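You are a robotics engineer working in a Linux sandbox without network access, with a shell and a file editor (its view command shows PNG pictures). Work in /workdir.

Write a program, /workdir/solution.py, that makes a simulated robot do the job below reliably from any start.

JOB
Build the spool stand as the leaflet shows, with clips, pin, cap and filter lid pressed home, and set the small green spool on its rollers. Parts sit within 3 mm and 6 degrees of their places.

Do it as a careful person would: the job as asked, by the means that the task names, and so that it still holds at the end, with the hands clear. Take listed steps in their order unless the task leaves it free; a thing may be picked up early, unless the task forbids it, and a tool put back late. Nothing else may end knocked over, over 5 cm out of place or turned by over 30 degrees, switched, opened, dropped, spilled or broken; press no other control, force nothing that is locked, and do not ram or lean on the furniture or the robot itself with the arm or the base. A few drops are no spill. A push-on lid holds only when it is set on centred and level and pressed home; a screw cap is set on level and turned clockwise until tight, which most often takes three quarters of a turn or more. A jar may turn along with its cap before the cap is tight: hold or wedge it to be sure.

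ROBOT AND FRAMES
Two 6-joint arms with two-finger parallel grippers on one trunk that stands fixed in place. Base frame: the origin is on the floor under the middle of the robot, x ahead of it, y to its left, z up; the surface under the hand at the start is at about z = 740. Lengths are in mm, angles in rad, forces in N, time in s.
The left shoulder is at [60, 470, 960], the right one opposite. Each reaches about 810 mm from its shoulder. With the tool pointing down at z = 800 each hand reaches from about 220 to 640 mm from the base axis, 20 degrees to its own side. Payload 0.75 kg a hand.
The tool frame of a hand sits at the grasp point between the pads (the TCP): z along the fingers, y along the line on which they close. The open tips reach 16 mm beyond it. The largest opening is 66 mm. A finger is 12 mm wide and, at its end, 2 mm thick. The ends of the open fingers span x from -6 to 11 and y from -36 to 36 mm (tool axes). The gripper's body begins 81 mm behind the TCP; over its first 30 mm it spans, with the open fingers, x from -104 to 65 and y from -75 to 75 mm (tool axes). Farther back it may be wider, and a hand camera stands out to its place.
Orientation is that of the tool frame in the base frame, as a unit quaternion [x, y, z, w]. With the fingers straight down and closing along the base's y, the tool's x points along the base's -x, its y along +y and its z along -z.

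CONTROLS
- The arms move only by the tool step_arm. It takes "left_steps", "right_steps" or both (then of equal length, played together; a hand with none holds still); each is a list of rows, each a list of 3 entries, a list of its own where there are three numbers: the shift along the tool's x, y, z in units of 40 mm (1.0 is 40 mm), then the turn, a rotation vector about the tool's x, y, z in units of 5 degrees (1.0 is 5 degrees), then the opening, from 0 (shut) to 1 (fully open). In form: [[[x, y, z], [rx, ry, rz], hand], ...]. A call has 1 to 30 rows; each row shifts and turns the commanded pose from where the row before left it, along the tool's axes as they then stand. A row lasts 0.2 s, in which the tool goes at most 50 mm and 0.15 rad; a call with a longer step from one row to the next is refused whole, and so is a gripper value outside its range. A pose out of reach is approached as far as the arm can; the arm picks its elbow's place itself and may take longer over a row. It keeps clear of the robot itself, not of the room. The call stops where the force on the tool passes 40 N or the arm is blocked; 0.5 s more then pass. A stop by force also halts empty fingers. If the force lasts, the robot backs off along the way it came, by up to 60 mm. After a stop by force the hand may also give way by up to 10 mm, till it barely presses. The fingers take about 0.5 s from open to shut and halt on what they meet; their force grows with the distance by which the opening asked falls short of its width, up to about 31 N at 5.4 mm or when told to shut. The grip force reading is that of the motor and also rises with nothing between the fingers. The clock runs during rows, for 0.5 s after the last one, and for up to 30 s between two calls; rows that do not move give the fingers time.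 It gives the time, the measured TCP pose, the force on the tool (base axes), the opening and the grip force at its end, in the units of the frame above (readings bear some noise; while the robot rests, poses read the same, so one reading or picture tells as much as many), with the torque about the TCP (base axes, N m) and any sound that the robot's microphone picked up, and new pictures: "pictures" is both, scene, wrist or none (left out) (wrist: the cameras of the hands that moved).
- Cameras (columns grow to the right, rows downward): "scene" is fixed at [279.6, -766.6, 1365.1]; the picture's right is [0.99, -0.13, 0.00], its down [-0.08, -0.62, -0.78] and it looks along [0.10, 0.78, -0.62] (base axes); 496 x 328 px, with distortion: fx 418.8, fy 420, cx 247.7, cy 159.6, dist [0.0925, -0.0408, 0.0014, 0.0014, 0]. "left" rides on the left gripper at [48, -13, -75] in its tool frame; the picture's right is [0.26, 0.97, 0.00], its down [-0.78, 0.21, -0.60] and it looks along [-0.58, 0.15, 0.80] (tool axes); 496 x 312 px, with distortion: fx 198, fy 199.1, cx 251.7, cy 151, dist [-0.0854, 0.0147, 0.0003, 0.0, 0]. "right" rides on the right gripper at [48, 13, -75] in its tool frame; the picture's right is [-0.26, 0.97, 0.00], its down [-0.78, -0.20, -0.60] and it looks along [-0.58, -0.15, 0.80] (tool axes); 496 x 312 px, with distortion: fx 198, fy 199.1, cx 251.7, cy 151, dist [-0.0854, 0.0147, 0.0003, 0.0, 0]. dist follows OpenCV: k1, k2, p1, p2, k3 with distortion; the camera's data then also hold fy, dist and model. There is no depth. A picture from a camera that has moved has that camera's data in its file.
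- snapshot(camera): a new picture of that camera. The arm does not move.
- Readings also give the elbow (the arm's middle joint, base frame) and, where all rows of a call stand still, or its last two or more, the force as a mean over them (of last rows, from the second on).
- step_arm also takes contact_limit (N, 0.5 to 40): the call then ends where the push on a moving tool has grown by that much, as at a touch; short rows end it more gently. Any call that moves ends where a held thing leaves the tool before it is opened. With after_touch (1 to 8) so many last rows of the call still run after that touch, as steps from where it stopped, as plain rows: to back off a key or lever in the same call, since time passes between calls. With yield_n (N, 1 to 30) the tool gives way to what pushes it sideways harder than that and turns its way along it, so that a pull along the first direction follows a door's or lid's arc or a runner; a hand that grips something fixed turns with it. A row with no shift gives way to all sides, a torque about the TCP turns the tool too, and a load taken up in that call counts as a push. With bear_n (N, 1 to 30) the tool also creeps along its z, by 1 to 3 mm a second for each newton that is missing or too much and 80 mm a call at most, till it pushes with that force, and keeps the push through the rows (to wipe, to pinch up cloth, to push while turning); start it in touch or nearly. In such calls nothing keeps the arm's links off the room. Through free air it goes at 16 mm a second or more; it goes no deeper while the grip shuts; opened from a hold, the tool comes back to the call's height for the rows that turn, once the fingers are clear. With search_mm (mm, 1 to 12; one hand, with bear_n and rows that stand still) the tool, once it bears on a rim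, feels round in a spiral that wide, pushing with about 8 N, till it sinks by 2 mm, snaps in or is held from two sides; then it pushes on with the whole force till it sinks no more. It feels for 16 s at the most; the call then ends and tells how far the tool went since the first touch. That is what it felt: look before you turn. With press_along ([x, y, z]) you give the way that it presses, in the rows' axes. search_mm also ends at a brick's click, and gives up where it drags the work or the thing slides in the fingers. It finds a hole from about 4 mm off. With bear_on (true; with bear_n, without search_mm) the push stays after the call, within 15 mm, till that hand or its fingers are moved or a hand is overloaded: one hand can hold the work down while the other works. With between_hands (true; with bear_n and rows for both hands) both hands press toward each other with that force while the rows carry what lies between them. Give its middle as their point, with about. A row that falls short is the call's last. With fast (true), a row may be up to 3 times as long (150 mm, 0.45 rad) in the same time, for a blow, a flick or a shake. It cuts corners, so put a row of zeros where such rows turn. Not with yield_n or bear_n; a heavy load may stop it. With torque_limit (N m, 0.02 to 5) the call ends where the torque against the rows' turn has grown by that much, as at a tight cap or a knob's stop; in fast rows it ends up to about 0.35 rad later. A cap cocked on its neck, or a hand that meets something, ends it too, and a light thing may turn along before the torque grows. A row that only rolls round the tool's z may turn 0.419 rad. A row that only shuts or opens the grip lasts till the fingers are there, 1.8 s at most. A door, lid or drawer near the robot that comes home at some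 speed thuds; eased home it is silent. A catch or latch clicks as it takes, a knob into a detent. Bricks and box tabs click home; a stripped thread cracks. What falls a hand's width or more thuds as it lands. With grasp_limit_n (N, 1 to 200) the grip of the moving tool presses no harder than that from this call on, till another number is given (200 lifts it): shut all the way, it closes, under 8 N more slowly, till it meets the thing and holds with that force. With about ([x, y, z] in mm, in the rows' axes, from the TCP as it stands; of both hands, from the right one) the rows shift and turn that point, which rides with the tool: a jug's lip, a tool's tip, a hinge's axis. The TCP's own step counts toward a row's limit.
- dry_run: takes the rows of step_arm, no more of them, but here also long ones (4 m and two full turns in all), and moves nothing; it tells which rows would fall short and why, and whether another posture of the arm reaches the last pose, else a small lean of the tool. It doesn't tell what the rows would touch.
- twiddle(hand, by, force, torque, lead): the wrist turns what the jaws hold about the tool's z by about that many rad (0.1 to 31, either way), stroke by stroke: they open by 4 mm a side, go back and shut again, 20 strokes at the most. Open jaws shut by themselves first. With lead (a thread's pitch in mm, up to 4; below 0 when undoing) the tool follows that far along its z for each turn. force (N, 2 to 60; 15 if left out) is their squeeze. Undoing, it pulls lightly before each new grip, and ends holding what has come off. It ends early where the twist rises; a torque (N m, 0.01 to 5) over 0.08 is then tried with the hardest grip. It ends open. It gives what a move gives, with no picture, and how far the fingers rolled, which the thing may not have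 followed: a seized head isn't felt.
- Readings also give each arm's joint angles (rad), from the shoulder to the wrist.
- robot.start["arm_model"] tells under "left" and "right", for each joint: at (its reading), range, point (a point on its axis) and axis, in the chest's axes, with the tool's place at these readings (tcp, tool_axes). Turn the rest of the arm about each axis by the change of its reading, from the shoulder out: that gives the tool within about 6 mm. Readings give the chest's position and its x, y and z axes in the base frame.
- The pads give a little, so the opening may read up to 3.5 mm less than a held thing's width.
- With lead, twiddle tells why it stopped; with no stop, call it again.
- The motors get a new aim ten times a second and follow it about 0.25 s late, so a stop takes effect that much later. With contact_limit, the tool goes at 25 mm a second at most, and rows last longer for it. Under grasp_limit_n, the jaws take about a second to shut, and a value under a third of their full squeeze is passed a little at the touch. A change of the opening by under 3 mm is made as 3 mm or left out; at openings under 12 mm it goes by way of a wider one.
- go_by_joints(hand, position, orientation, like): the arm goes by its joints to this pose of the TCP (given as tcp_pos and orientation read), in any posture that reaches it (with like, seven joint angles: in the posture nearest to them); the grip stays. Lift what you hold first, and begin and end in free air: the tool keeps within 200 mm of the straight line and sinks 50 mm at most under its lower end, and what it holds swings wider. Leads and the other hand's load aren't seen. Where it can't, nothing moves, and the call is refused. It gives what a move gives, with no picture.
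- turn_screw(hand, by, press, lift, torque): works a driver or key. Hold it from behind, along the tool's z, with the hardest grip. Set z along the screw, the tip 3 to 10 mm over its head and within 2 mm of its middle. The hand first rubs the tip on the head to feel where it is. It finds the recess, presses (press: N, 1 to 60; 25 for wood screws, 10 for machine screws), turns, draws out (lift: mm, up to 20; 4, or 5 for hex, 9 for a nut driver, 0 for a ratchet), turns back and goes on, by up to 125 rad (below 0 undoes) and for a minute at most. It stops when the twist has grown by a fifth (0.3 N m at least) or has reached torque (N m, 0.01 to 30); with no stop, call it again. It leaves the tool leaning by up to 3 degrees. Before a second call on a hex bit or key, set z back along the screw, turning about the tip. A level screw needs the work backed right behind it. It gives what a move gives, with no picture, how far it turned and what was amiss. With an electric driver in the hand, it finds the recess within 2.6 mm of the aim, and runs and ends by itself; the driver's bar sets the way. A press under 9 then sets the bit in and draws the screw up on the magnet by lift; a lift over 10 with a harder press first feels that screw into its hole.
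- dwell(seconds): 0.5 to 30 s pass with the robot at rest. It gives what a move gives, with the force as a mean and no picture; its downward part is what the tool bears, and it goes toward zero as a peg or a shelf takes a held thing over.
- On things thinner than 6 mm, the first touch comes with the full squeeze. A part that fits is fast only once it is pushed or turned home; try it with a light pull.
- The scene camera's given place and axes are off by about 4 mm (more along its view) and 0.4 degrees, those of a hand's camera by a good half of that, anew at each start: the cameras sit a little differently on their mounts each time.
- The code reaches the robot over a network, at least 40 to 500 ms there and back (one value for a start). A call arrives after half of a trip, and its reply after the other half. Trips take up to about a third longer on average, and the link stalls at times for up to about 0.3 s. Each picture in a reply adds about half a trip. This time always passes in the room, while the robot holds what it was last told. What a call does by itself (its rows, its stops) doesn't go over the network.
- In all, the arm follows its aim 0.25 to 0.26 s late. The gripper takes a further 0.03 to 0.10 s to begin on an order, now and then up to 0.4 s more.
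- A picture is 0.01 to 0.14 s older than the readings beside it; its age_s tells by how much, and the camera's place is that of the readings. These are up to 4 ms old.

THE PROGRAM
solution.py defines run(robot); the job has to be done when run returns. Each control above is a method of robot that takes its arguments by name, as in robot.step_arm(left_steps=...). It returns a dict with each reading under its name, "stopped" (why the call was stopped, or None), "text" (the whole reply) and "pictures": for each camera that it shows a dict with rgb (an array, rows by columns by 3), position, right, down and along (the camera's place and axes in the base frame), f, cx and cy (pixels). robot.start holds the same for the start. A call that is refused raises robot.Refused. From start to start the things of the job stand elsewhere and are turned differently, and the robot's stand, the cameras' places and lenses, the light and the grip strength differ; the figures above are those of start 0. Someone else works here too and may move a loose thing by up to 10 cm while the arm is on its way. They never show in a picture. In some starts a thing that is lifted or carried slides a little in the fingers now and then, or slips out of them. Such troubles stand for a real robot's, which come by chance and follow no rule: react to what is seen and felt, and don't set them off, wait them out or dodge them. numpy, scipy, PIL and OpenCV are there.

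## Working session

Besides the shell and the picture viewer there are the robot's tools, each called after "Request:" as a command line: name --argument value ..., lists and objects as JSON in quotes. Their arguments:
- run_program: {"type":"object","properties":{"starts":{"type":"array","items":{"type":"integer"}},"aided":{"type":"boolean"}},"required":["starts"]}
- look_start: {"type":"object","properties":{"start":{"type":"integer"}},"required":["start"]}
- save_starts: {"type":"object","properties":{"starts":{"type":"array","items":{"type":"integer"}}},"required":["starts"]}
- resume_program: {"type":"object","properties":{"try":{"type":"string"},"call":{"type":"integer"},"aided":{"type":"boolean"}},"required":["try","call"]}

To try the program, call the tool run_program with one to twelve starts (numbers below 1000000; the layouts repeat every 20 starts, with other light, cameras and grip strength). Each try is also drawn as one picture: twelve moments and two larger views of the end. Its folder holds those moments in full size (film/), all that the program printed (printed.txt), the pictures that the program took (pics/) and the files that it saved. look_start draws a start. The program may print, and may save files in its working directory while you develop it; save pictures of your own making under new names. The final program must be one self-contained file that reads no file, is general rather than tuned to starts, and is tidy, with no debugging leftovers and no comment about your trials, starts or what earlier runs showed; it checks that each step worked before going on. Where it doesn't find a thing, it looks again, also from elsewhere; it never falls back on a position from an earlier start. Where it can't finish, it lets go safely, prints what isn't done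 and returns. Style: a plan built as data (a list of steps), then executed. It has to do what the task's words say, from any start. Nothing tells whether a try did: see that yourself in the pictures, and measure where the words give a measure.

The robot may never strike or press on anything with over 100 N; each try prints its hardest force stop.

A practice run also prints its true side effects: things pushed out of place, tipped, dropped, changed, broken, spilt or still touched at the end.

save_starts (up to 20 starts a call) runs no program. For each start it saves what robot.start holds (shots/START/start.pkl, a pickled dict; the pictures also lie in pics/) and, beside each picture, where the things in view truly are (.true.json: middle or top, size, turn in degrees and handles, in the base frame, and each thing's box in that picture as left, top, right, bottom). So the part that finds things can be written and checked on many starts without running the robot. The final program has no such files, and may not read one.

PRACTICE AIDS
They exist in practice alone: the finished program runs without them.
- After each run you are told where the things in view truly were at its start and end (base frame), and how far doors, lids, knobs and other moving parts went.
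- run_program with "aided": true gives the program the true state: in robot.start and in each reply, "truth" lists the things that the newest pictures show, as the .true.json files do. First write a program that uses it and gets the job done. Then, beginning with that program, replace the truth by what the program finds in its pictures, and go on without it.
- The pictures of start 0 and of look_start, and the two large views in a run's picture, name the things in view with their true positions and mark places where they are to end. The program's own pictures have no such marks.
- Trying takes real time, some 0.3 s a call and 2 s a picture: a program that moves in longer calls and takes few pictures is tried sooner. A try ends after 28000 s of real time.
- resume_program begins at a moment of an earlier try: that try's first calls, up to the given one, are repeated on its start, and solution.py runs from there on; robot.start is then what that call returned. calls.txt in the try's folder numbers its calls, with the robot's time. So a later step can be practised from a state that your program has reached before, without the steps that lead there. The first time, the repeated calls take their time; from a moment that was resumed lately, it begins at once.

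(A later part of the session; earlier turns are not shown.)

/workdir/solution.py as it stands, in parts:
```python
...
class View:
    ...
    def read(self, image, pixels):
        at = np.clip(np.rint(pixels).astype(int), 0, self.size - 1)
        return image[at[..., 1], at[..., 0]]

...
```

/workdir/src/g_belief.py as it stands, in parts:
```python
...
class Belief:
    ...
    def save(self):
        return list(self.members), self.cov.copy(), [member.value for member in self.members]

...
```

```bash
cd /workdir && cmp solution.py old/final_087.py && echo same && wc solution.py && python3 tmp/lint.py; python3 -c "import ast;ast.parse(open('solution.py').read());print('ok')"; grep -nE "open\(|imwrite|pickle|truth|\.save|np\.load" solution.py | head
```

```text
same
  2248  12932 109596 solution.py
dev? 923     def snapshot(self):
ok
1032:        saved = self.belief.save()
1074:        saved = best = self.belief.save()
1081:                best, needed = self.belief.save(), agreement + 0.08
1144:        saved = best = self.belief.save()
1156:                    most, best = agreement * patch.overlap, self.belief.save()
1990:        roller, spot, saved = self.nearest("roller"), self.seat[:3, 3], self.belief.save()
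```

```bash
cd /workdir && cat tmp/measure.py; grep -nE "^\s*#" solution.py | head -80
```

```text
import sys,numpy as np
P={'ch':([(-47.5,y) for y in(34,-34)],772),'ro':([(-47.5+x,0) for x in(38,-38)],780.5),'cl':([(-47.5+x,y) for x in(38,-38) for y in(34,-34)],798),
'po':([(51.5,0)],763),'li':([(51.5,0)],782),'pu':([(100.5,0)],767),'ca':([(100.5,0)],783.3),'sp':([(-47.5,0)],851.5)}
for l in sys.stdin:
    if not l.strip(): continue
    n,*items=[x.split() for x in l.split(';')]
    bx,by,ba=map(float,n[1:]);a=np.radians(ba);out=[]
    for k,*v in items:
        v=list(map(float,v));d=np.array(v[:2])-(bx,by);p=np.array([d[0]*np.cos(a)+d[1]*np.sin(a),-d[0]*np.sin(a)+d[1]*np.cos(a)])
        e=min(np.linalg.norm(np.r_[p-q,v[2]-P[k][1]]) for q in P[k][0]);t=abs((v[3]-ba+90)%180-90) if len(v)>3 else 0
        out.append((e,t,k))
    w=max(out);print(n[0],len(out),'in view; worst %.1f mm (%s), worst turn %.0f deg;'%(w[0],w[2],max(o[1] for o in out)),'spool %.1f'%[o[0] for o in out if o[2]=='sp'][0])
17:# ---------------------------------------------------------------- poses
87:# ---------------------------------------------------------------- colours
120:# ---------------------------------------------------------------- solids
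282:# ---------------------------------------------------------------- the parts
330:# The attitudes, besides the upright one, in which a part that has fallen tends to lie.
333:# How a part comes to rest in its seat when one of its ends has missed it.
337:# ---------------------------------------------------------------- pictures
561:# ---------------------------------------------------------------- arm kinematics
621:# ---------------------------------------------------------------- estimates
746:# ---------------------------------------------------------------- hands
937:# ---------------------------------------------------------------- seeing
1187:# ---------------------------------------------------------------- room on the table
1260:# ---------------------------------------------------------------- the plan
1387:# Where a hand looks: x and y (toward its own side), the camera's height, and its swing in degrees.
1393:# ---------------------------------------------------------------- the workshop
1712:# ---------------------------------------------------------------- fitting one part
1716:# Offsets of successive tries: along the camera's view, in which a held part's place is least sure, and across it.
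2196:# ---------------------------------------------------------------- the job
```

Request:
run_program --starts '[644,645,646,647,648,649,650,651]'

```text
start 644: the program ran to its end; ended at 709 s after 311 calls; force stops 0; side effects: none; picture: runs/088_start644/film.png
truly, at the start (base frame, mm): spool stand base middle [482.0, -9.0, 750.0], turned 106.0 degrees; side cheek middle [381.0, 361.0, 770.0], turned -93.0 degrees; spool roller middle [396.0, 271.0, 758.0], turned -93.0 degrees; side cheek middle [441.0, 358.0, 770.0], turned -93.0 degrees; spool roller middle [393.0, 216.0, 758.0], turned -93.0 degrees; filter pot middle [456.0, -255.0, 761.0], turned -98.0 degrees; filter wad middle [446.0, -325.0, 759.0], turned -98.0 degrees; guide pulley middle [520.0, -335.0, 751.0], turned -98.0 degrees; small green spool middle [523.0, 299.0, 814.0], turned -93.0 degrees; axle clip middle [383.0, -239.0, 756.0], turned -98.0 degrees; axle clip middle [375.0, -294.0, 756.0], turned -98.0 degrees; axle clip middle [367.0, -348.0, 756.0], turned -98.0 degrees; axle clip middle [359.0, -403.0, 756.0], turned -98.0 degrees; filter lid middle [435.0, -399.0, 752.0], turned -98.0 degrees; pulley pin middle [530.0, -266.0, 764.0], turned -98.0 degrees; pin cap middle [509.0, -410.0, 751.0], turned -98.0 degrees
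truly, at the end (base frame, mm): spool stand base middle [362.0, -54.0, 750.0], turned -104.0 degrees; side cheek middle [406.0, -16.0, 772.0], turned 76.0 degrees; side cheek middle [340.0, 0.0, 772.0], turned 76.0 degrees; spool roller middle [363.0, -45.0, 780.0], turned -104.0 degrees; filter pot middle [350.0, -104.0, 763.0], turned -64.0 degrees; guide pulley middle [338.0, -152.0, 767.0], turned -46.0 degrees; small green spool middle [373.0, -8.0, 851.0], turned -104.0 degrees; axle clip middle [415.0, 21.0, 798.0], turned 75.0 degrees; axle clip middle [349.0, 37.0, 798.0], turned -104.0 degrees; axle clip middle [397.0, -53.0, 798.0], turned -104.0 degrees; axle clip middle [331.0, -37.0, 798.0], turned -104.0 degrees; filter lid middle [350.0, -104.0, 782.0], turned -42.0 degrees; pin cap middle [338.0, -152.0, 783.0], turned -43.0 degrees; spool stand fittings tray middle [446.0, -335.0, 748.0], turned -98.0 degrees; spool stand parts tray middle [464.0, 302.0, 746.0], turned -93.0 degrees
The spool stand is built and the spool is on its rollers.

start 645: the program ran to its end; ended at 776 s after 310 calls; force stops 0; side effects: none; picture: runs/088_start645/film.png
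truly, at the start (base frame, mm): spool stand base middle [409.0, 137.0, 750.0], turned -95.0 degrees; side cheek middle [311.0, 520.0, 770.0], turned -86.0 degrees; spool roller middle [337.0, 432.0, 758.0], turned -86.0 degrees; side cheek middle [371.0, 524.0, 770.0], turned -86.0 degrees; spool roller middle [341.0, 378.0, 758.0], turned -86.0 degrees; filter pot middle [420.0, -88.0, 761.0], turned -87.0 degrees; filter wad middle [424.0, -158.0, 759.0], turned -87.0 degrees; guide pulley middle [498.0, -154.0, 751.0], turned -87.0 degrees; small green spool middle [460.0, 476.0, 814.0], turned -86.0 degrees; axle clip middle [345.0, -87.0, 756.0], turned -87.0 degrees; axle clip middle [348.0, -142.0, 756.0], turned -87.0 degrees; axle clip middle [350.0, -197.0, 756.0], turned -87.0 degrees; axle clip middle [353.0, -252.0, 756.0], turned -87.0 degrees; filter lid middle [427.0, -233.0, 752.0], turned -87.0 degrees; pulley pin middle [495.0, -84.0, 764.0], turned -87.0 degrees; pin cap middle [502.0, -229.0, 751.0], turned -87.0 degrees
truly, at the end (base frame, mm): spool stand base middle [362.0, 18.0, 750.0], turned -4.0 degrees; filter pot middle [413.0, 14.0, 763.0], turned -77.0 degrees; guide pulley middle [462.0, 11.0, 767.0], turned -92.0 degrees; small green spool middle [315.0, 23.0, 851.0], turned -4.0 degrees; axle clip middle [279.0, 57.0, 798.0], turned 176.0 degrees; axle clip middle [350.0, -15.0, 798.0], turned 176.0 degrees; axle clip middle [275.0, -10.0, 798.0], turned 175.0 degrees; pin cap middle [462.0, 11.0, 783.0], turned -52.0 degrees; spool stand parts tray middle [400.0, 471.0, 746.0], turned -86.0 degrees; spool stand fittings tray middle [427.0, -170.0, 748.0], turned -86.0 degrees
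The spool stand is built and the spool is on its rollers.

start 646: the program ran to its end; ended at 601 s after 308 calls; force stops 0; side effects: none; picture: runs/088_start646/film.png
truly, at the start (base frame, mm): spool stand base middle [450.0, 57.0, 750.0], turned 21.0 degrees; side cheek middle [402.0, 399.0, 770.0], turned -88.0 degrees; spool roller middle [425.0, 311.0, 758.0], turned -88.0 degrees; side cheek middle [461.0, 401.0, 770.0], turned -88.0 degrees; spool roller middle [427.0, 256.0, 758.0], turned -88.0 degrees; filter pot middle [485.0, -136.0, 761.0], turned -96.0 degrees; filter wad middle [478.0, -206.0, 759.0], turned -96.0 degrees; guide pulley middle [553.0, -214.0, 751.0], turned -96.0 degrees; small green spool middle [548.0, 351.0, 814.0], turned -88.0 degrees; axle clip middle [411.0, -123.0, 756.0], turned -96.0 degrees; axle clip middle [406.0, -178.0, 756.0], turned -96.0 degrees; axle clip middle [400.0, -233.0, 756.0], turned -96.0 degrees; axle clip middle [394.0, -288.0, 756.0], turned -96.0 degrees; filter lid middle [470.0, -280.0, 752.0], turned -96.0 degrees; pulley pin middle [560.0, -144.0, 764.0], turned -96.0 degrees; pin cap middle [545.0, -288.0, 751.0], turned -96.0 degrees
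truly, at the end (base frame, mm): spool stand base middle [431.0, 9.0, 750.0], turned -20.0 degrees; side cheek middle [375.0, -7.0, 772.0], turned -20.0 degrees; side cheek middle [398.0, 57.0, 772.0], turned 160.0 degrees; spool roller middle [423.0, 13.0, 780.0], turned 160.0 degrees; filter pot middle [479.0, -8.0, 763.0], turned -97.0 degrees; guide pulley middle [526.0, -25.0, 767.0], turned -32.0 degrees; small green spool middle [386.0, 24.0, 851.0], turned -20.0 degrees; axle clip middle [411.0, -20.0, 798.0], turned 160.0 degrees; axle clip middle [339.0, 6.0, 798.0], turned 160.0 degrees; axle clip middle [362.0, 70.0, 798.0], turned -19.0 degrees; axle clip middle [433.0, 44.0, 798.0], turned -20.0 degrees; filter lid middle [479.0, -8.0, 782.0], turned -94.0 degrees; pin cap middle [525.0, -25.0, 783.0], turned -75.0 degrees; spool stand parts tray middle [489.0, 347.0, 746.0], turned -88.0 degrees; spool stand fittings tray middle [481.0, -218.0, 748.0], turned -96.0 degrees
The spool stand is built and the spool is on its rollers.

start 647: the program ran to its end; ended at 733 s after 352 calls; force stops 0; side effects: none; picture: runs/088_start647/film.png
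truly, at the start (base frame, mm): spool stand base middle [428.0, -7.0, 750.0], turned 112.0 degrees; side cheek middle [311.0, 330.0, 770.0], turned -78.0 degrees; spool roller middle [349.0, 247.0, 758.0], turned -78.0 degrees; side cheek middle [369.0, 342.0, 770.0], turned -78.0 degrees; spool roller middle [361.0, 193.0, 758.0], turned -78.0 degrees; filter pot middle [410.0, -217.0, 761.0], turned -83.0 degrees; filter wad middle [419.0, -287.0, 759.0], turned -83.0 degrees; guide pulley middle [494.0, -277.0, 751.0], turned -83.0 degrees; small green spool middle [464.0, 308.0, 814.0], turned -78.0 degrees; axle clip middle [335.0, -222.0, 756.0], turned -83.0 degrees; axle clip middle [342.0, -277.0, 756.0], turned -83.0 degrees; axle clip middle [350.0, -331.0, 756.0], turned -83.0 degrees; axle clip middle [357.0, -386.0, 756.0], turned -83.0 degrees; filter lid middle [429.0, -361.0, 752.0], turned -83.0 degrees; pulley pin middle [485.0, -208.0, 764.0], turned -83.0 degrees; pin cap middle [504.0, -351.0, 751.0], turned -83.0 degrees
truly, at the end (base frame, mm): spool stand base middle [385.0, -25.0, 750.0], turned -15.0 degrees; side cheek middle [330.0, -45.0, 772.0], turned 165.0 degrees; spool roller middle [376.0, -22.0, 780.0], turned 165.0 degrees; filter pot middle [434.0, -38.0, 763.0], turned -69.0 degrees; guide pulley middle [482.0, -51.0, 767.0], turned 60.0 degrees; small green spool middle [339.0, -13.0, 851.0], turned -15.0 degrees; axle clip middle [311.0, 30.0, 798.0], turned 164.0 degrees; axle clip middle [366.0, -55.0, 798.0], turned 164.0 degrees; axle clip middle [293.0, -35.0, 798.0], turned 165.0 degrees; filter lid middle [434.0, -38.0, 782.0], turned -140.0 degrees; pin cap middle [482.0, -51.0, 783.0], turned -57.0 degrees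; spool stand fittings tray middle [424.0, -297.0, 748.0], turned -82.0 degrees; spool stand parts tray middle [405.0, 294.0, 746.0], turned -78.0 degrees
wad in the pot, attempt 1: the part is not as it was
The spool stand is built and the spool is on its rollers.

start 648: the program ran to its end; ended at 759 s after 349 calls; force stops 0; side effects: none; picture: runs/088_start648/film.png
truly, at the start (base frame, mm): spool stand base middle [447.0, 13.0, 750.0], turned 153.0 degrees; side cheek middle [361.0, 335.0, 770.0], turned -80.0 degrees; spool roller middle [396.0, 251.0, 758.0], turned -80.0 degrees; side cheek middle [420.0, 346.0, 770.0], turned -80.0 degrees; spool roller middle [406.0, 197.0, 758.0], turned -80.0 degrees; filter pot middle [433.0, -193.0, 761.0], turned -82.0 degrees; filter wad middle [442.0, -263.0, 759.0], turned -82.0 degrees; guide pulley middle [517.0, -253.0, 751.0], turned -82.0 degrees; small green spool middle [513.0, 309.0, 814.0], turned -80.0 degrees; axle clip middle [358.0, -198.0, 756.0], turned -82.0 degrees; axle clip middle [365.0, -253.0, 756.0], turned -82.0 degrees; axle clip middle [373.0, -307.0, 756.0], turned -82.0 degrees; axle clip middle [380.0, -362.0, 756.0], turned -82.0 degrees; filter lid middle [452.0, -337.0, 752.0], turned -82.0 degrees; pulley pin middle [507.0, -183.0, 764.0], turned -82.0 degrees; pin cap middle [527.0, -327.0, 751.0], turned -82.0 degrees
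truly, at the end (base frame, mm): spool stand base middle [424.0, -26.0, 750.0], turned -27.0 degrees; side cheek middle [366.0, -34.0, 772.0], turned -27.0 degrees; spool roller middle [347.0, 13.0, 780.0], turned -27.0 degrees; spool roller middle [415.0, -22.0, 780.0], turned 153.0 degrees; filter pot middle [470.0, -49.0, 763.0], turned -70.0 degrees; guide pulley middle [513.0, -71.0, 767.0], turned -94.0 degrees; small green spool middle [382.0, -4.0, 851.0], turned -27.0 degrees; axle clip middle [400.0, -52.0, 798.0], turned 153.0 degrees; axle clip middle [332.0, -17.0, 798.0], turned 153.0 degrees; axle clip middle [363.0, 44.0, 798.0], turned -26.0 degrees; filter lid middle [470.0, -49.0, 782.0], turned -37.0 degrees; pin cap middle [513.0, -72.0, 783.0], turned -71.0 degrees; spool stand fittings tray middle [452.0, -278.0, 748.0], turned -83.0 degrees; spool stand parts tray middle [454.0, 297.0, 746.0], turned -80.0 degrees
cap on the pin, attempt 1: the part is not as it was
The spool stand is built and the spool is on its rollers.

start 649: the program ran to its end; ended at 660 s after 308 calls; force stops 0; side effects: none; picture: runs/088_start649/film.png
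truly, at the start (base frame, mm): spool stand base middle [422.0, 25.0, 750.0], turned 23.0 degrees; side cheek middle [312.0, 371.0, 770.0], turned -88.0 degrees; spool roller middle [334.0, 282.0, 758.0], turned -88.0 degrees; side cheek middle [372.0, 372.0, 770.0], turned -88.0 degrees; spool roller middle [336.0, 227.0, 758.0], turned -88.0 degrees; filter pot middle [395.0, -167.0, 761.0], turned -92.0 degrees; filter wad middle [393.0, -237.0, 759.0], turned -92.0 degrees; guide pulley middle [468.0, -239.0, 751.0], turned -92.0 degrees; small green spool middle [458.0, 321.0, 814.0], turned -88.0 degrees; axle clip middle [320.0, -159.0, 756.0], turned -92.0 degrees; axle clip middle [318.0, -214.0, 756.0], turned -92.0 degrees; axle clip middle [317.0, -269.0, 756.0], turned -92.0 degrees; axle clip middle [315.0, -324.0, 756.0], turned -92.0 degrees; filter lid middle [390.0, -312.0, 752.0], turned -92.0 degrees; pulley pin middle [470.0, -169.0, 764.0], turned -92.0 degrees; pin cap middle [465.0, -314.0, 751.0], turned -92.0 degrees
truly, at the end (base frame, mm): spool stand base middle [378.0, -21.0, 750.0], turned -23.0 degrees; side cheek middle [322.0, -34.0, 772.0], turned -23.0 degrees; spool roller middle [371.0, -16.0, 780.0], turned 157.0 degrees; filter pot middle [425.0, -41.0, 763.0], turned -73.0 degrees; guide pulley middle [471.0, -60.0, 767.0], turned -97.0 degrees; small green spool middle [335.0, -2.0, 851.0], turned -23.0 degrees; axle clip middle [313.0, 43.0, 798.0], turned 156.0 degrees; axle clip middle [357.0, -49.0, 798.0], turned 157.0 degrees; axle clip middle [286.0, -20.0, 798.0], turned 156.0 degrees; filter lid middle [425.0, -41.0, 782.0], turned -56.0 degrees; pin cap middle [471.0, -60.0, 783.0], turned -76.0 degrees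; spool stand parts tray middle [398.0, 318.0, 746.0], turned -88.0 degrees; spool stand fittings tray middle [402.0, -249.0, 748.0], turned -91.0 degrees
The spool stand is built and the spool is on its rollers.

start 650: the program ran to its end; ended at 854 s after 387 calls; force stops 0; side effects: none; picture: runs/088_start650/film.png
truly, at the start (base frame, mm): spool stand base middle [416.0, 19.0, 750.0], turned 26.0 degrees; side cheek middle [348.0, 370.0, 770.0], turned -95.0 degrees; spool roller middle [359.0, 280.0, 758.0], turned -95.0 degrees; side cheek middle [407.0, 364.0, 770.0], turned -95.0 degrees; spool roller middle [354.0, 225.0, 758.0], turned -95.0 degrees; filter pot middle [394.0, -228.0, 761.0], turned -77.0 degrees; filter wad middle [410.0, -296.0, 759.0], turned -77.0 degrees; guide pulley middle [483.0, -279.0, 751.0], turned -77.0 degrees; small green spool middle [487.0, 303.0, 814.0], turned -95.0 degrees; axle clip middle [320.0, -240.0, 756.0], turned -77.0 degrees; axle clip middle [333.0, -294.0, 756.0], turned -77.0 degrees; axle clip middle [345.0, -347.0, 756.0], turned -77.0 degrees; axle clip middle [358.0, -401.0, 756.0], turned -77.0 degrees; filter lid middle [428.0, -369.0, 752.0], turned -77.0 degrees; pulley pin middle [467.0, -211.0, 764.0], turned -77.0 degrees; pin cap middle [501.0, -352.0, 751.0], turned -77.0 degrees
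truly, at the end (base frame, mm): spool stand base middle [381.0, -22.0, 750.0], turned -25.0 degrees; side cheek middle [323.0, -32.0, 772.0], turned -25.0 degrees; spool roller middle [372.0, -17.0, 780.0], turned 156.0 degrees; filter pot middle [428.0, -43.0, 763.0], turned -62.0 degrees; guide pulley middle [472.0, -64.0, 767.0], turned -86.0 degrees; small green spool middle [337.0, -3.0, 851.0], turned -25.0 degrees; axle clip middle [317.0, 45.0, 798.0], turned -24.0 degrees; axle clip middle [358.0, -48.0, 798.0], turned 154.0 degrees; axle clip middle [289.0, -17.0, 798.0], turned -25.0 degrees; filter lid middle [428.0, -43.0, 782.0], turned -31.0 degrees; pin cap middle [472.0, -64.0, 783.0], turned -64.0 degrees; spool stand fittings tray middle [413.0, -307.0, 748.0], turned -76.0 degrees; spool stand parts tray middle [427.0, 308.0, 746.0], turned -96.0 degrees
The spool stand is built and the spool is on its rollers.

start 651: the program ran to its end; ended at 675 s after 332 calls; force stops 0; side effects: none; picture: runs/088_start651/film.png
truly, at the start (base frame, mm): spool stand base middle [473.0, 44.0, 750.0], turned -91.0 degrees; side cheek middle [366.0, 410.0, 770.0], turned -95.0 degrees; spool roller middle [379.0, 319.0, 758.0], turned -95.0 degrees; side cheek middle [426.0, 405.0, 770.0], turned -95.0 degrees; spool roller middle [374.0, 265.0, 758.0], turned -95.0 degrees; filter pot middle [446.0, -149.0, 761.0], turned -87.0 degrees; filter wad middle [450.0, -219.0, 759.0], turned -87.0 degrees; guide pulley middle [525.0, -215.0, 751.0], turned -87.0 degrees; small green spool middle [506.0, 345.0, 814.0], turned -95.0 degrees; axle clip middle [371.0, -148.0, 756.0], turned -87.0 degrees; axle clip middle [374.0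, -203.0, 756.0], turned -87.0 degrees; axle clip middle [377.0, -258.0, 756.0], turned -87.0 degrees; axle clip middle [379.0, -313.0, 756.0], turned -87.0 degrees; filter lid middle [454.0, -294.0, 752.0], turned -87.0 degrees; pulley pin middle [521.0, -146.0, 764.0], turned -87.0 degrees; pin cap middle [529.0, -290.0, 751.0], turned -87.0 degrees
truly, at the end (base frame, mm): spool stand base middle [428.0, 6.0, 750.0], turned -28.0 degrees; side cheek middle [370.0, -1.0, 772.0], turned -28.0 degrees; spool roller middle [420.0, 11.0, 780.0], turned 152.0 degrees; filter pot middle [473.0, -18.0, 763.0], turned -73.0 degrees; guide pulley middle [517.0, -41.0, 767.0], turned -33.0 degrees; small green spool middle [386.0, 29.0, 851.0], turned -28.0 degrees; axle clip middle [404.0, -19.0, 798.0], turned 151.0 degrees; axle clip middle [369.0, 77.0, 798.0], turned -28.0 degrees; axle clip middle [337.0, 16.0, 798.0], turned 151.0 degrees; filter lid middle [473.0, -18.0, 782.0], turned -68.0 degrees; pin cap middle [517.0, -41.0, 783.0], turned -52.0 degrees; spool stand parts tray middle [446.0, 349.0, 746.0], turned -95.0 degrees; spool stand fittings tray middle [458.0, -228.0, 748.0], turned -87.0 degrees
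clip over an axle, attempt 1: the part is not as it was
cap on the pin, attempt 1: the place cannot be reached with the part held like this
The spool stand is built and the spool is on its rollers.
```

```bash
cd /workdir && python3 tmp/measure.py <<'E'
644 362 -54 -104;ch 406 -16 772 76;ch 340 0 772 76;ro 363 -45 780 -104;po 350 -104 763;pu 338 -152 767;sp 373 -8 851 -104;cl 415 21 798 75;cl 349 37 798 -104;cl 397 -53 798 -104;cl 331 -37 798 -104;li 350 -104 782;ca 338 -152 783
645 362 18 -4;po 413 14 763;pu 462 11 767;sp 315 23 851 -4;cl 279 57 798 176;cl 350 -15 798 176;cl 275 -10 798 175;ca 462 11 783
646 431 9 -20;ch 375 -7 772 -20;ch 398 57 772 160;ro 423 13 780 160;po 479 -8 763;pu 526 -25 767;sp 386 24 851 -20;cl 411 -20 798 160;cl 339 6 798 160;cl 362 70 798 -19;cl 433 44 798 -20;li 479 -8 782;ca 525 -25 783
647 385 -25 -15;ch 330 -45 772 165;ro 376 -22 780 165;po 434 -38 763;pu 482 -51 767;sp 339 -13 851 -15;cl 311 30 798 164;cl 366 -55 798 164;cl 293 -35 798 165;li 434 -38 782;ca 482 -51 783
648 424 -26 -27;ch 366 -34 772 -27;ro 347 13 780 -27;ro 415 -22 780 153;po 470 -49 763;pu 513 -71 767;sp 382 -4 851 -27;cl 400 -52 798 153;cl 332 -17 798 153;cl 363 44 798 -26;li 470 -49 782;ca 513 -72 783
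649 378 -21 -23;ch 322 -34 772 -23;ro 371 -16 780 157;po 425 -41 763;pu 471 -60 767;sp 335 -2 851 -23;cl 313 43 798 156;cl 357 -49 798 157;cl 286 -20 798 156;li 425 -41 782;ca 471 -60 783
650 381 -22 -25;ch 323 -32 772 -25;ro 372 -17 780 156;po 428 -43 763;pu 472 -64 767;sp 337 -3 851 -25;cl 317 45 798 -24;cl 358 -48 798 154;cl 289 -17 798 -25;li 428 -43 782;ca 472 -64 783
651 428 6 -28;ch 370 -1 772 -28;ro 420 11 780 152;po 473 -18 763;pu 517 -41 767;sp 386 29 851 -28;cl 404 -19 798 151;cl 369 77 798 -28;cl 337 16 798 151;li 473 -18 782;ca 517 -41 783
E
```

```text
644 12 in view; worst 1.4 mm (ro), worst turn 1 deg; spool 0.7
645 7 in view; worst 1.8 mm (sp), worst turn 1 deg; spool 1.8
646 12 in view; worst 1.4 mm (sp), worst turn 1 deg; spool 1.4
647 10 in view; worst 1.1 mm (cl), worst turn 1 deg; spool 0.6
648 11 in view; worst 1.0 mm (ro), worst turn 1 deg; spool 0.7
649 10 in view; worst 2.2 mm (ro), worst turn 1 deg; spool 1.0
650 10 in view; worst 1.5 mm (sp), worst turn 1 deg; spool 1.5
651 10 in view; worst 1.0 mm (cl), worst turn 1 deg; spool 0.9
```

View /workdir/runs/088_start645/film.png

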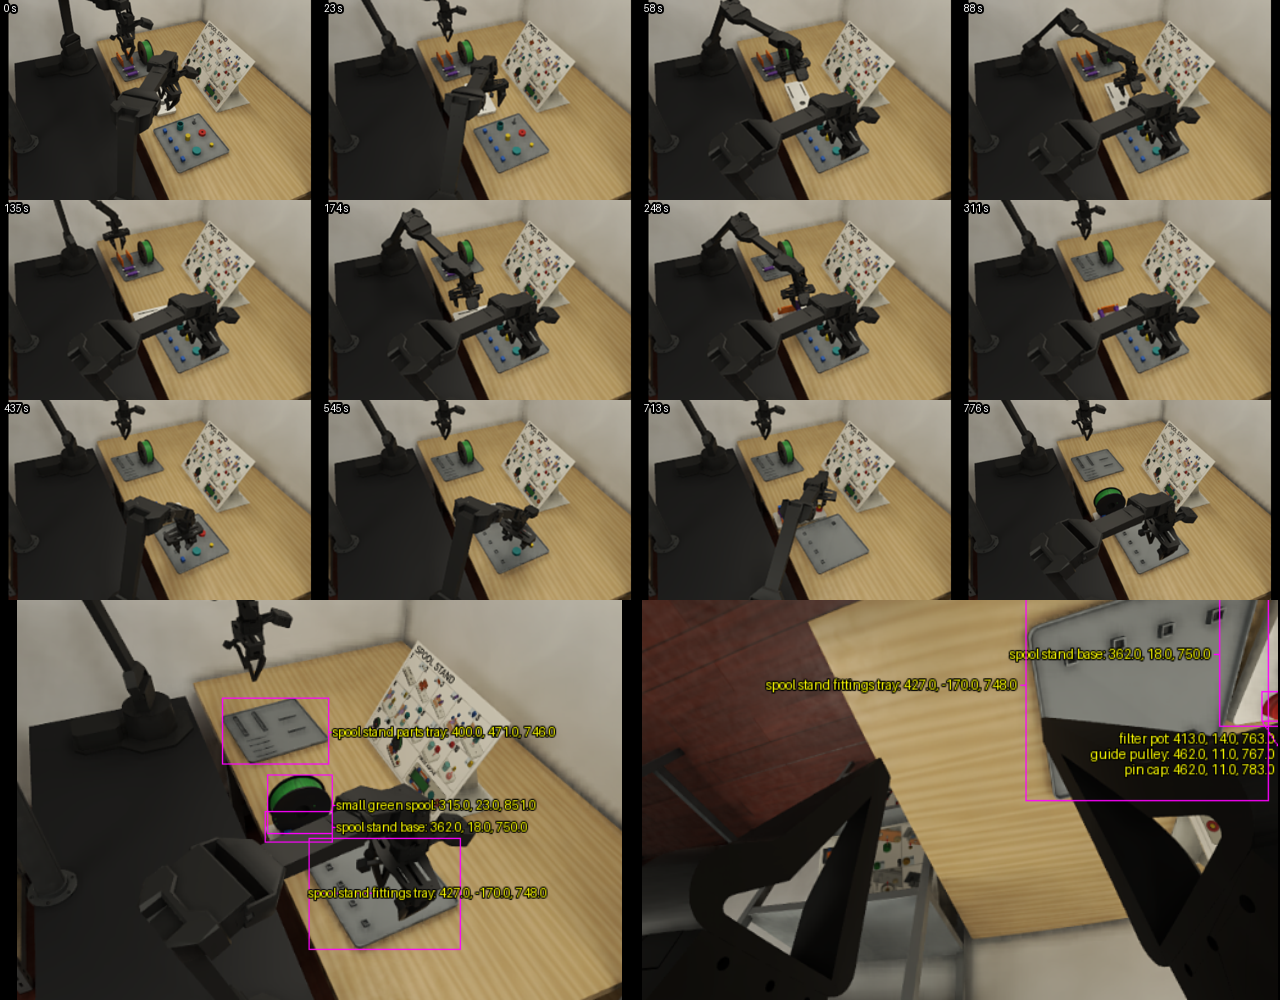

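```bash
cd /workdir && ls runs/088_start645/pics/*.png | tail -14 && python3 - <<'E'
import glob
from PIL import Image
f=sorted(glob.glob('runs/088_start645/pics/*.png'))[-12:]
W=Image.new('RGB',(496*3,328*4))
for i,p in enumerate(f): W.paste(Image.open(p).convert('RGB'),(i%3*496,i//3*328))
W.save('tmp/end645.png')
E
```

```text
runs/088_start645/pics/319_right.png
runs/088_start645/pics/321_right.png
runs/088_start645/pics/322_right.png
runs/088_start645/pics/329_right.png
runs/088_start645/pics/330_right.png
runs/088_start645/pics/339_right.png
runs/088_start645/pics/341_left.png
runs/088_start645/pics/342_left.png
runs/088_start645/pics/344_left.png
runs/088_start645/pics/346_left.png
runs/088_start645/pics/347_right.png
runs/088_start645/pics/350_left.png
runs/088_start645/pics/357_left.png
runs/088_start645/pics/358_left.png
```

View /workdir/tmp/end645.png

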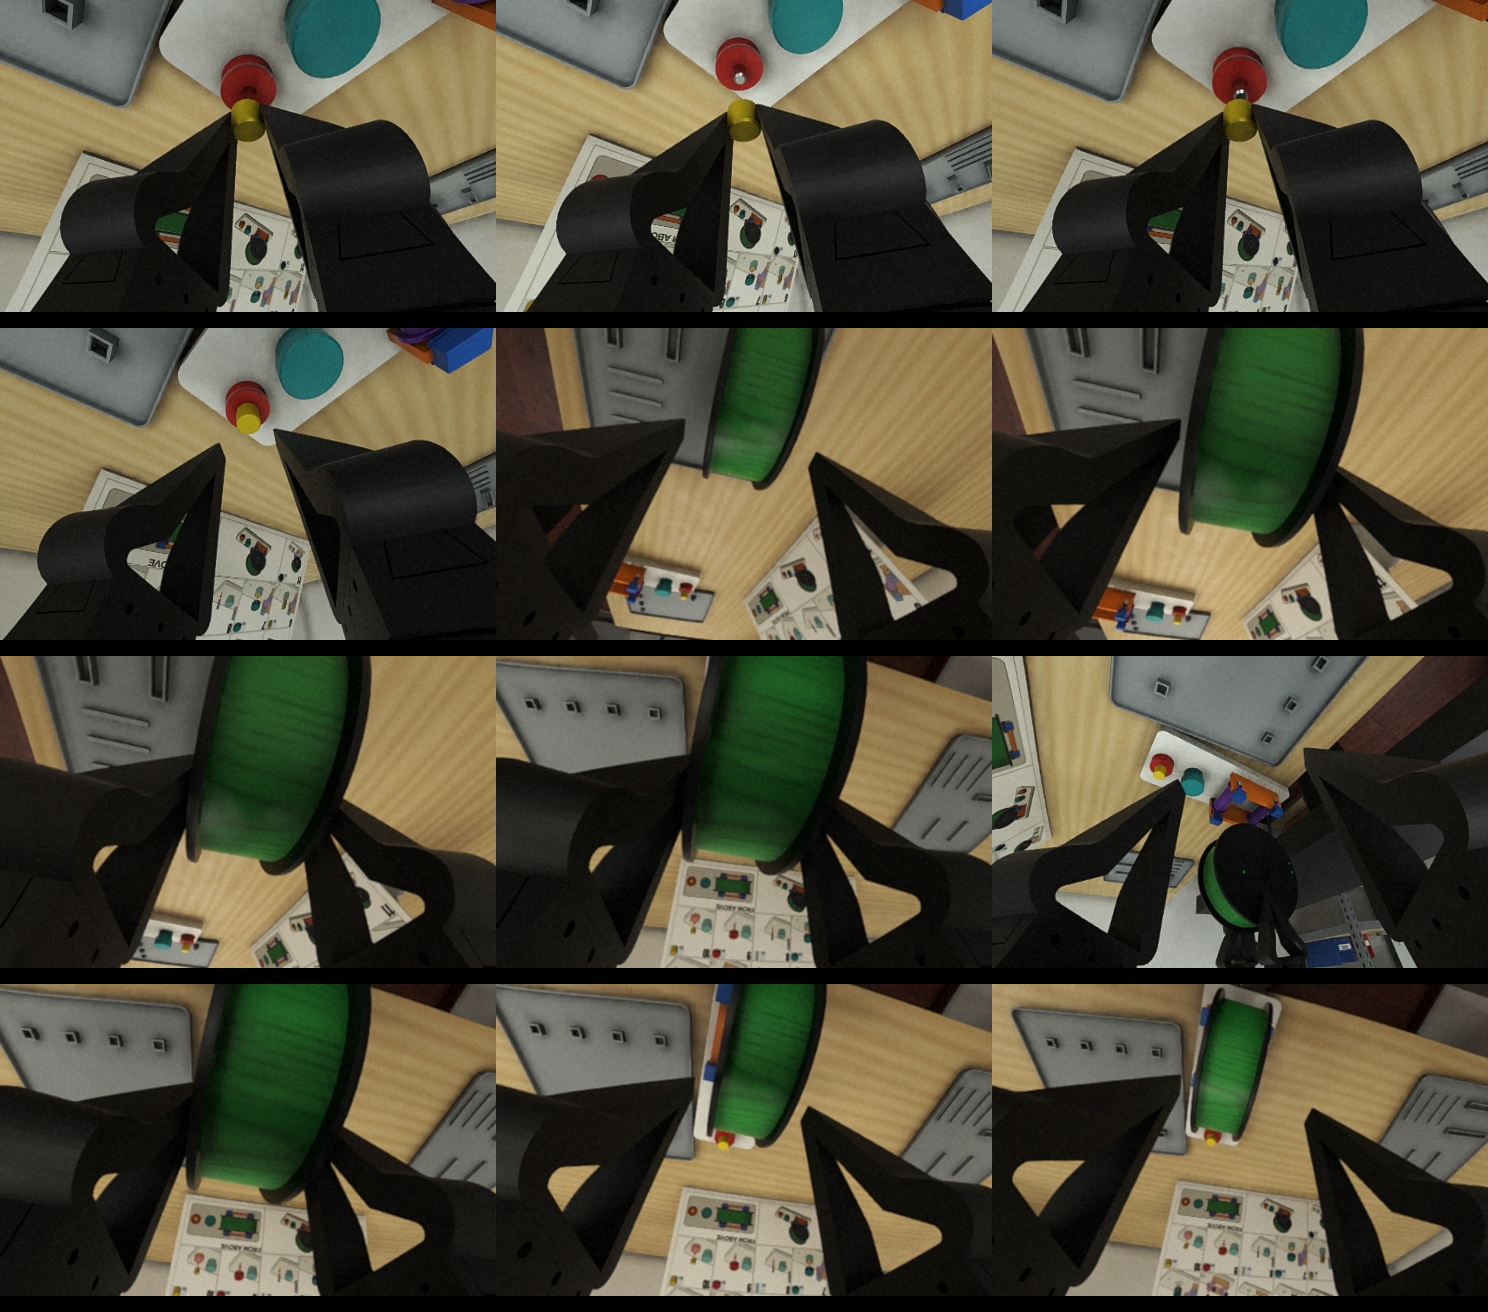

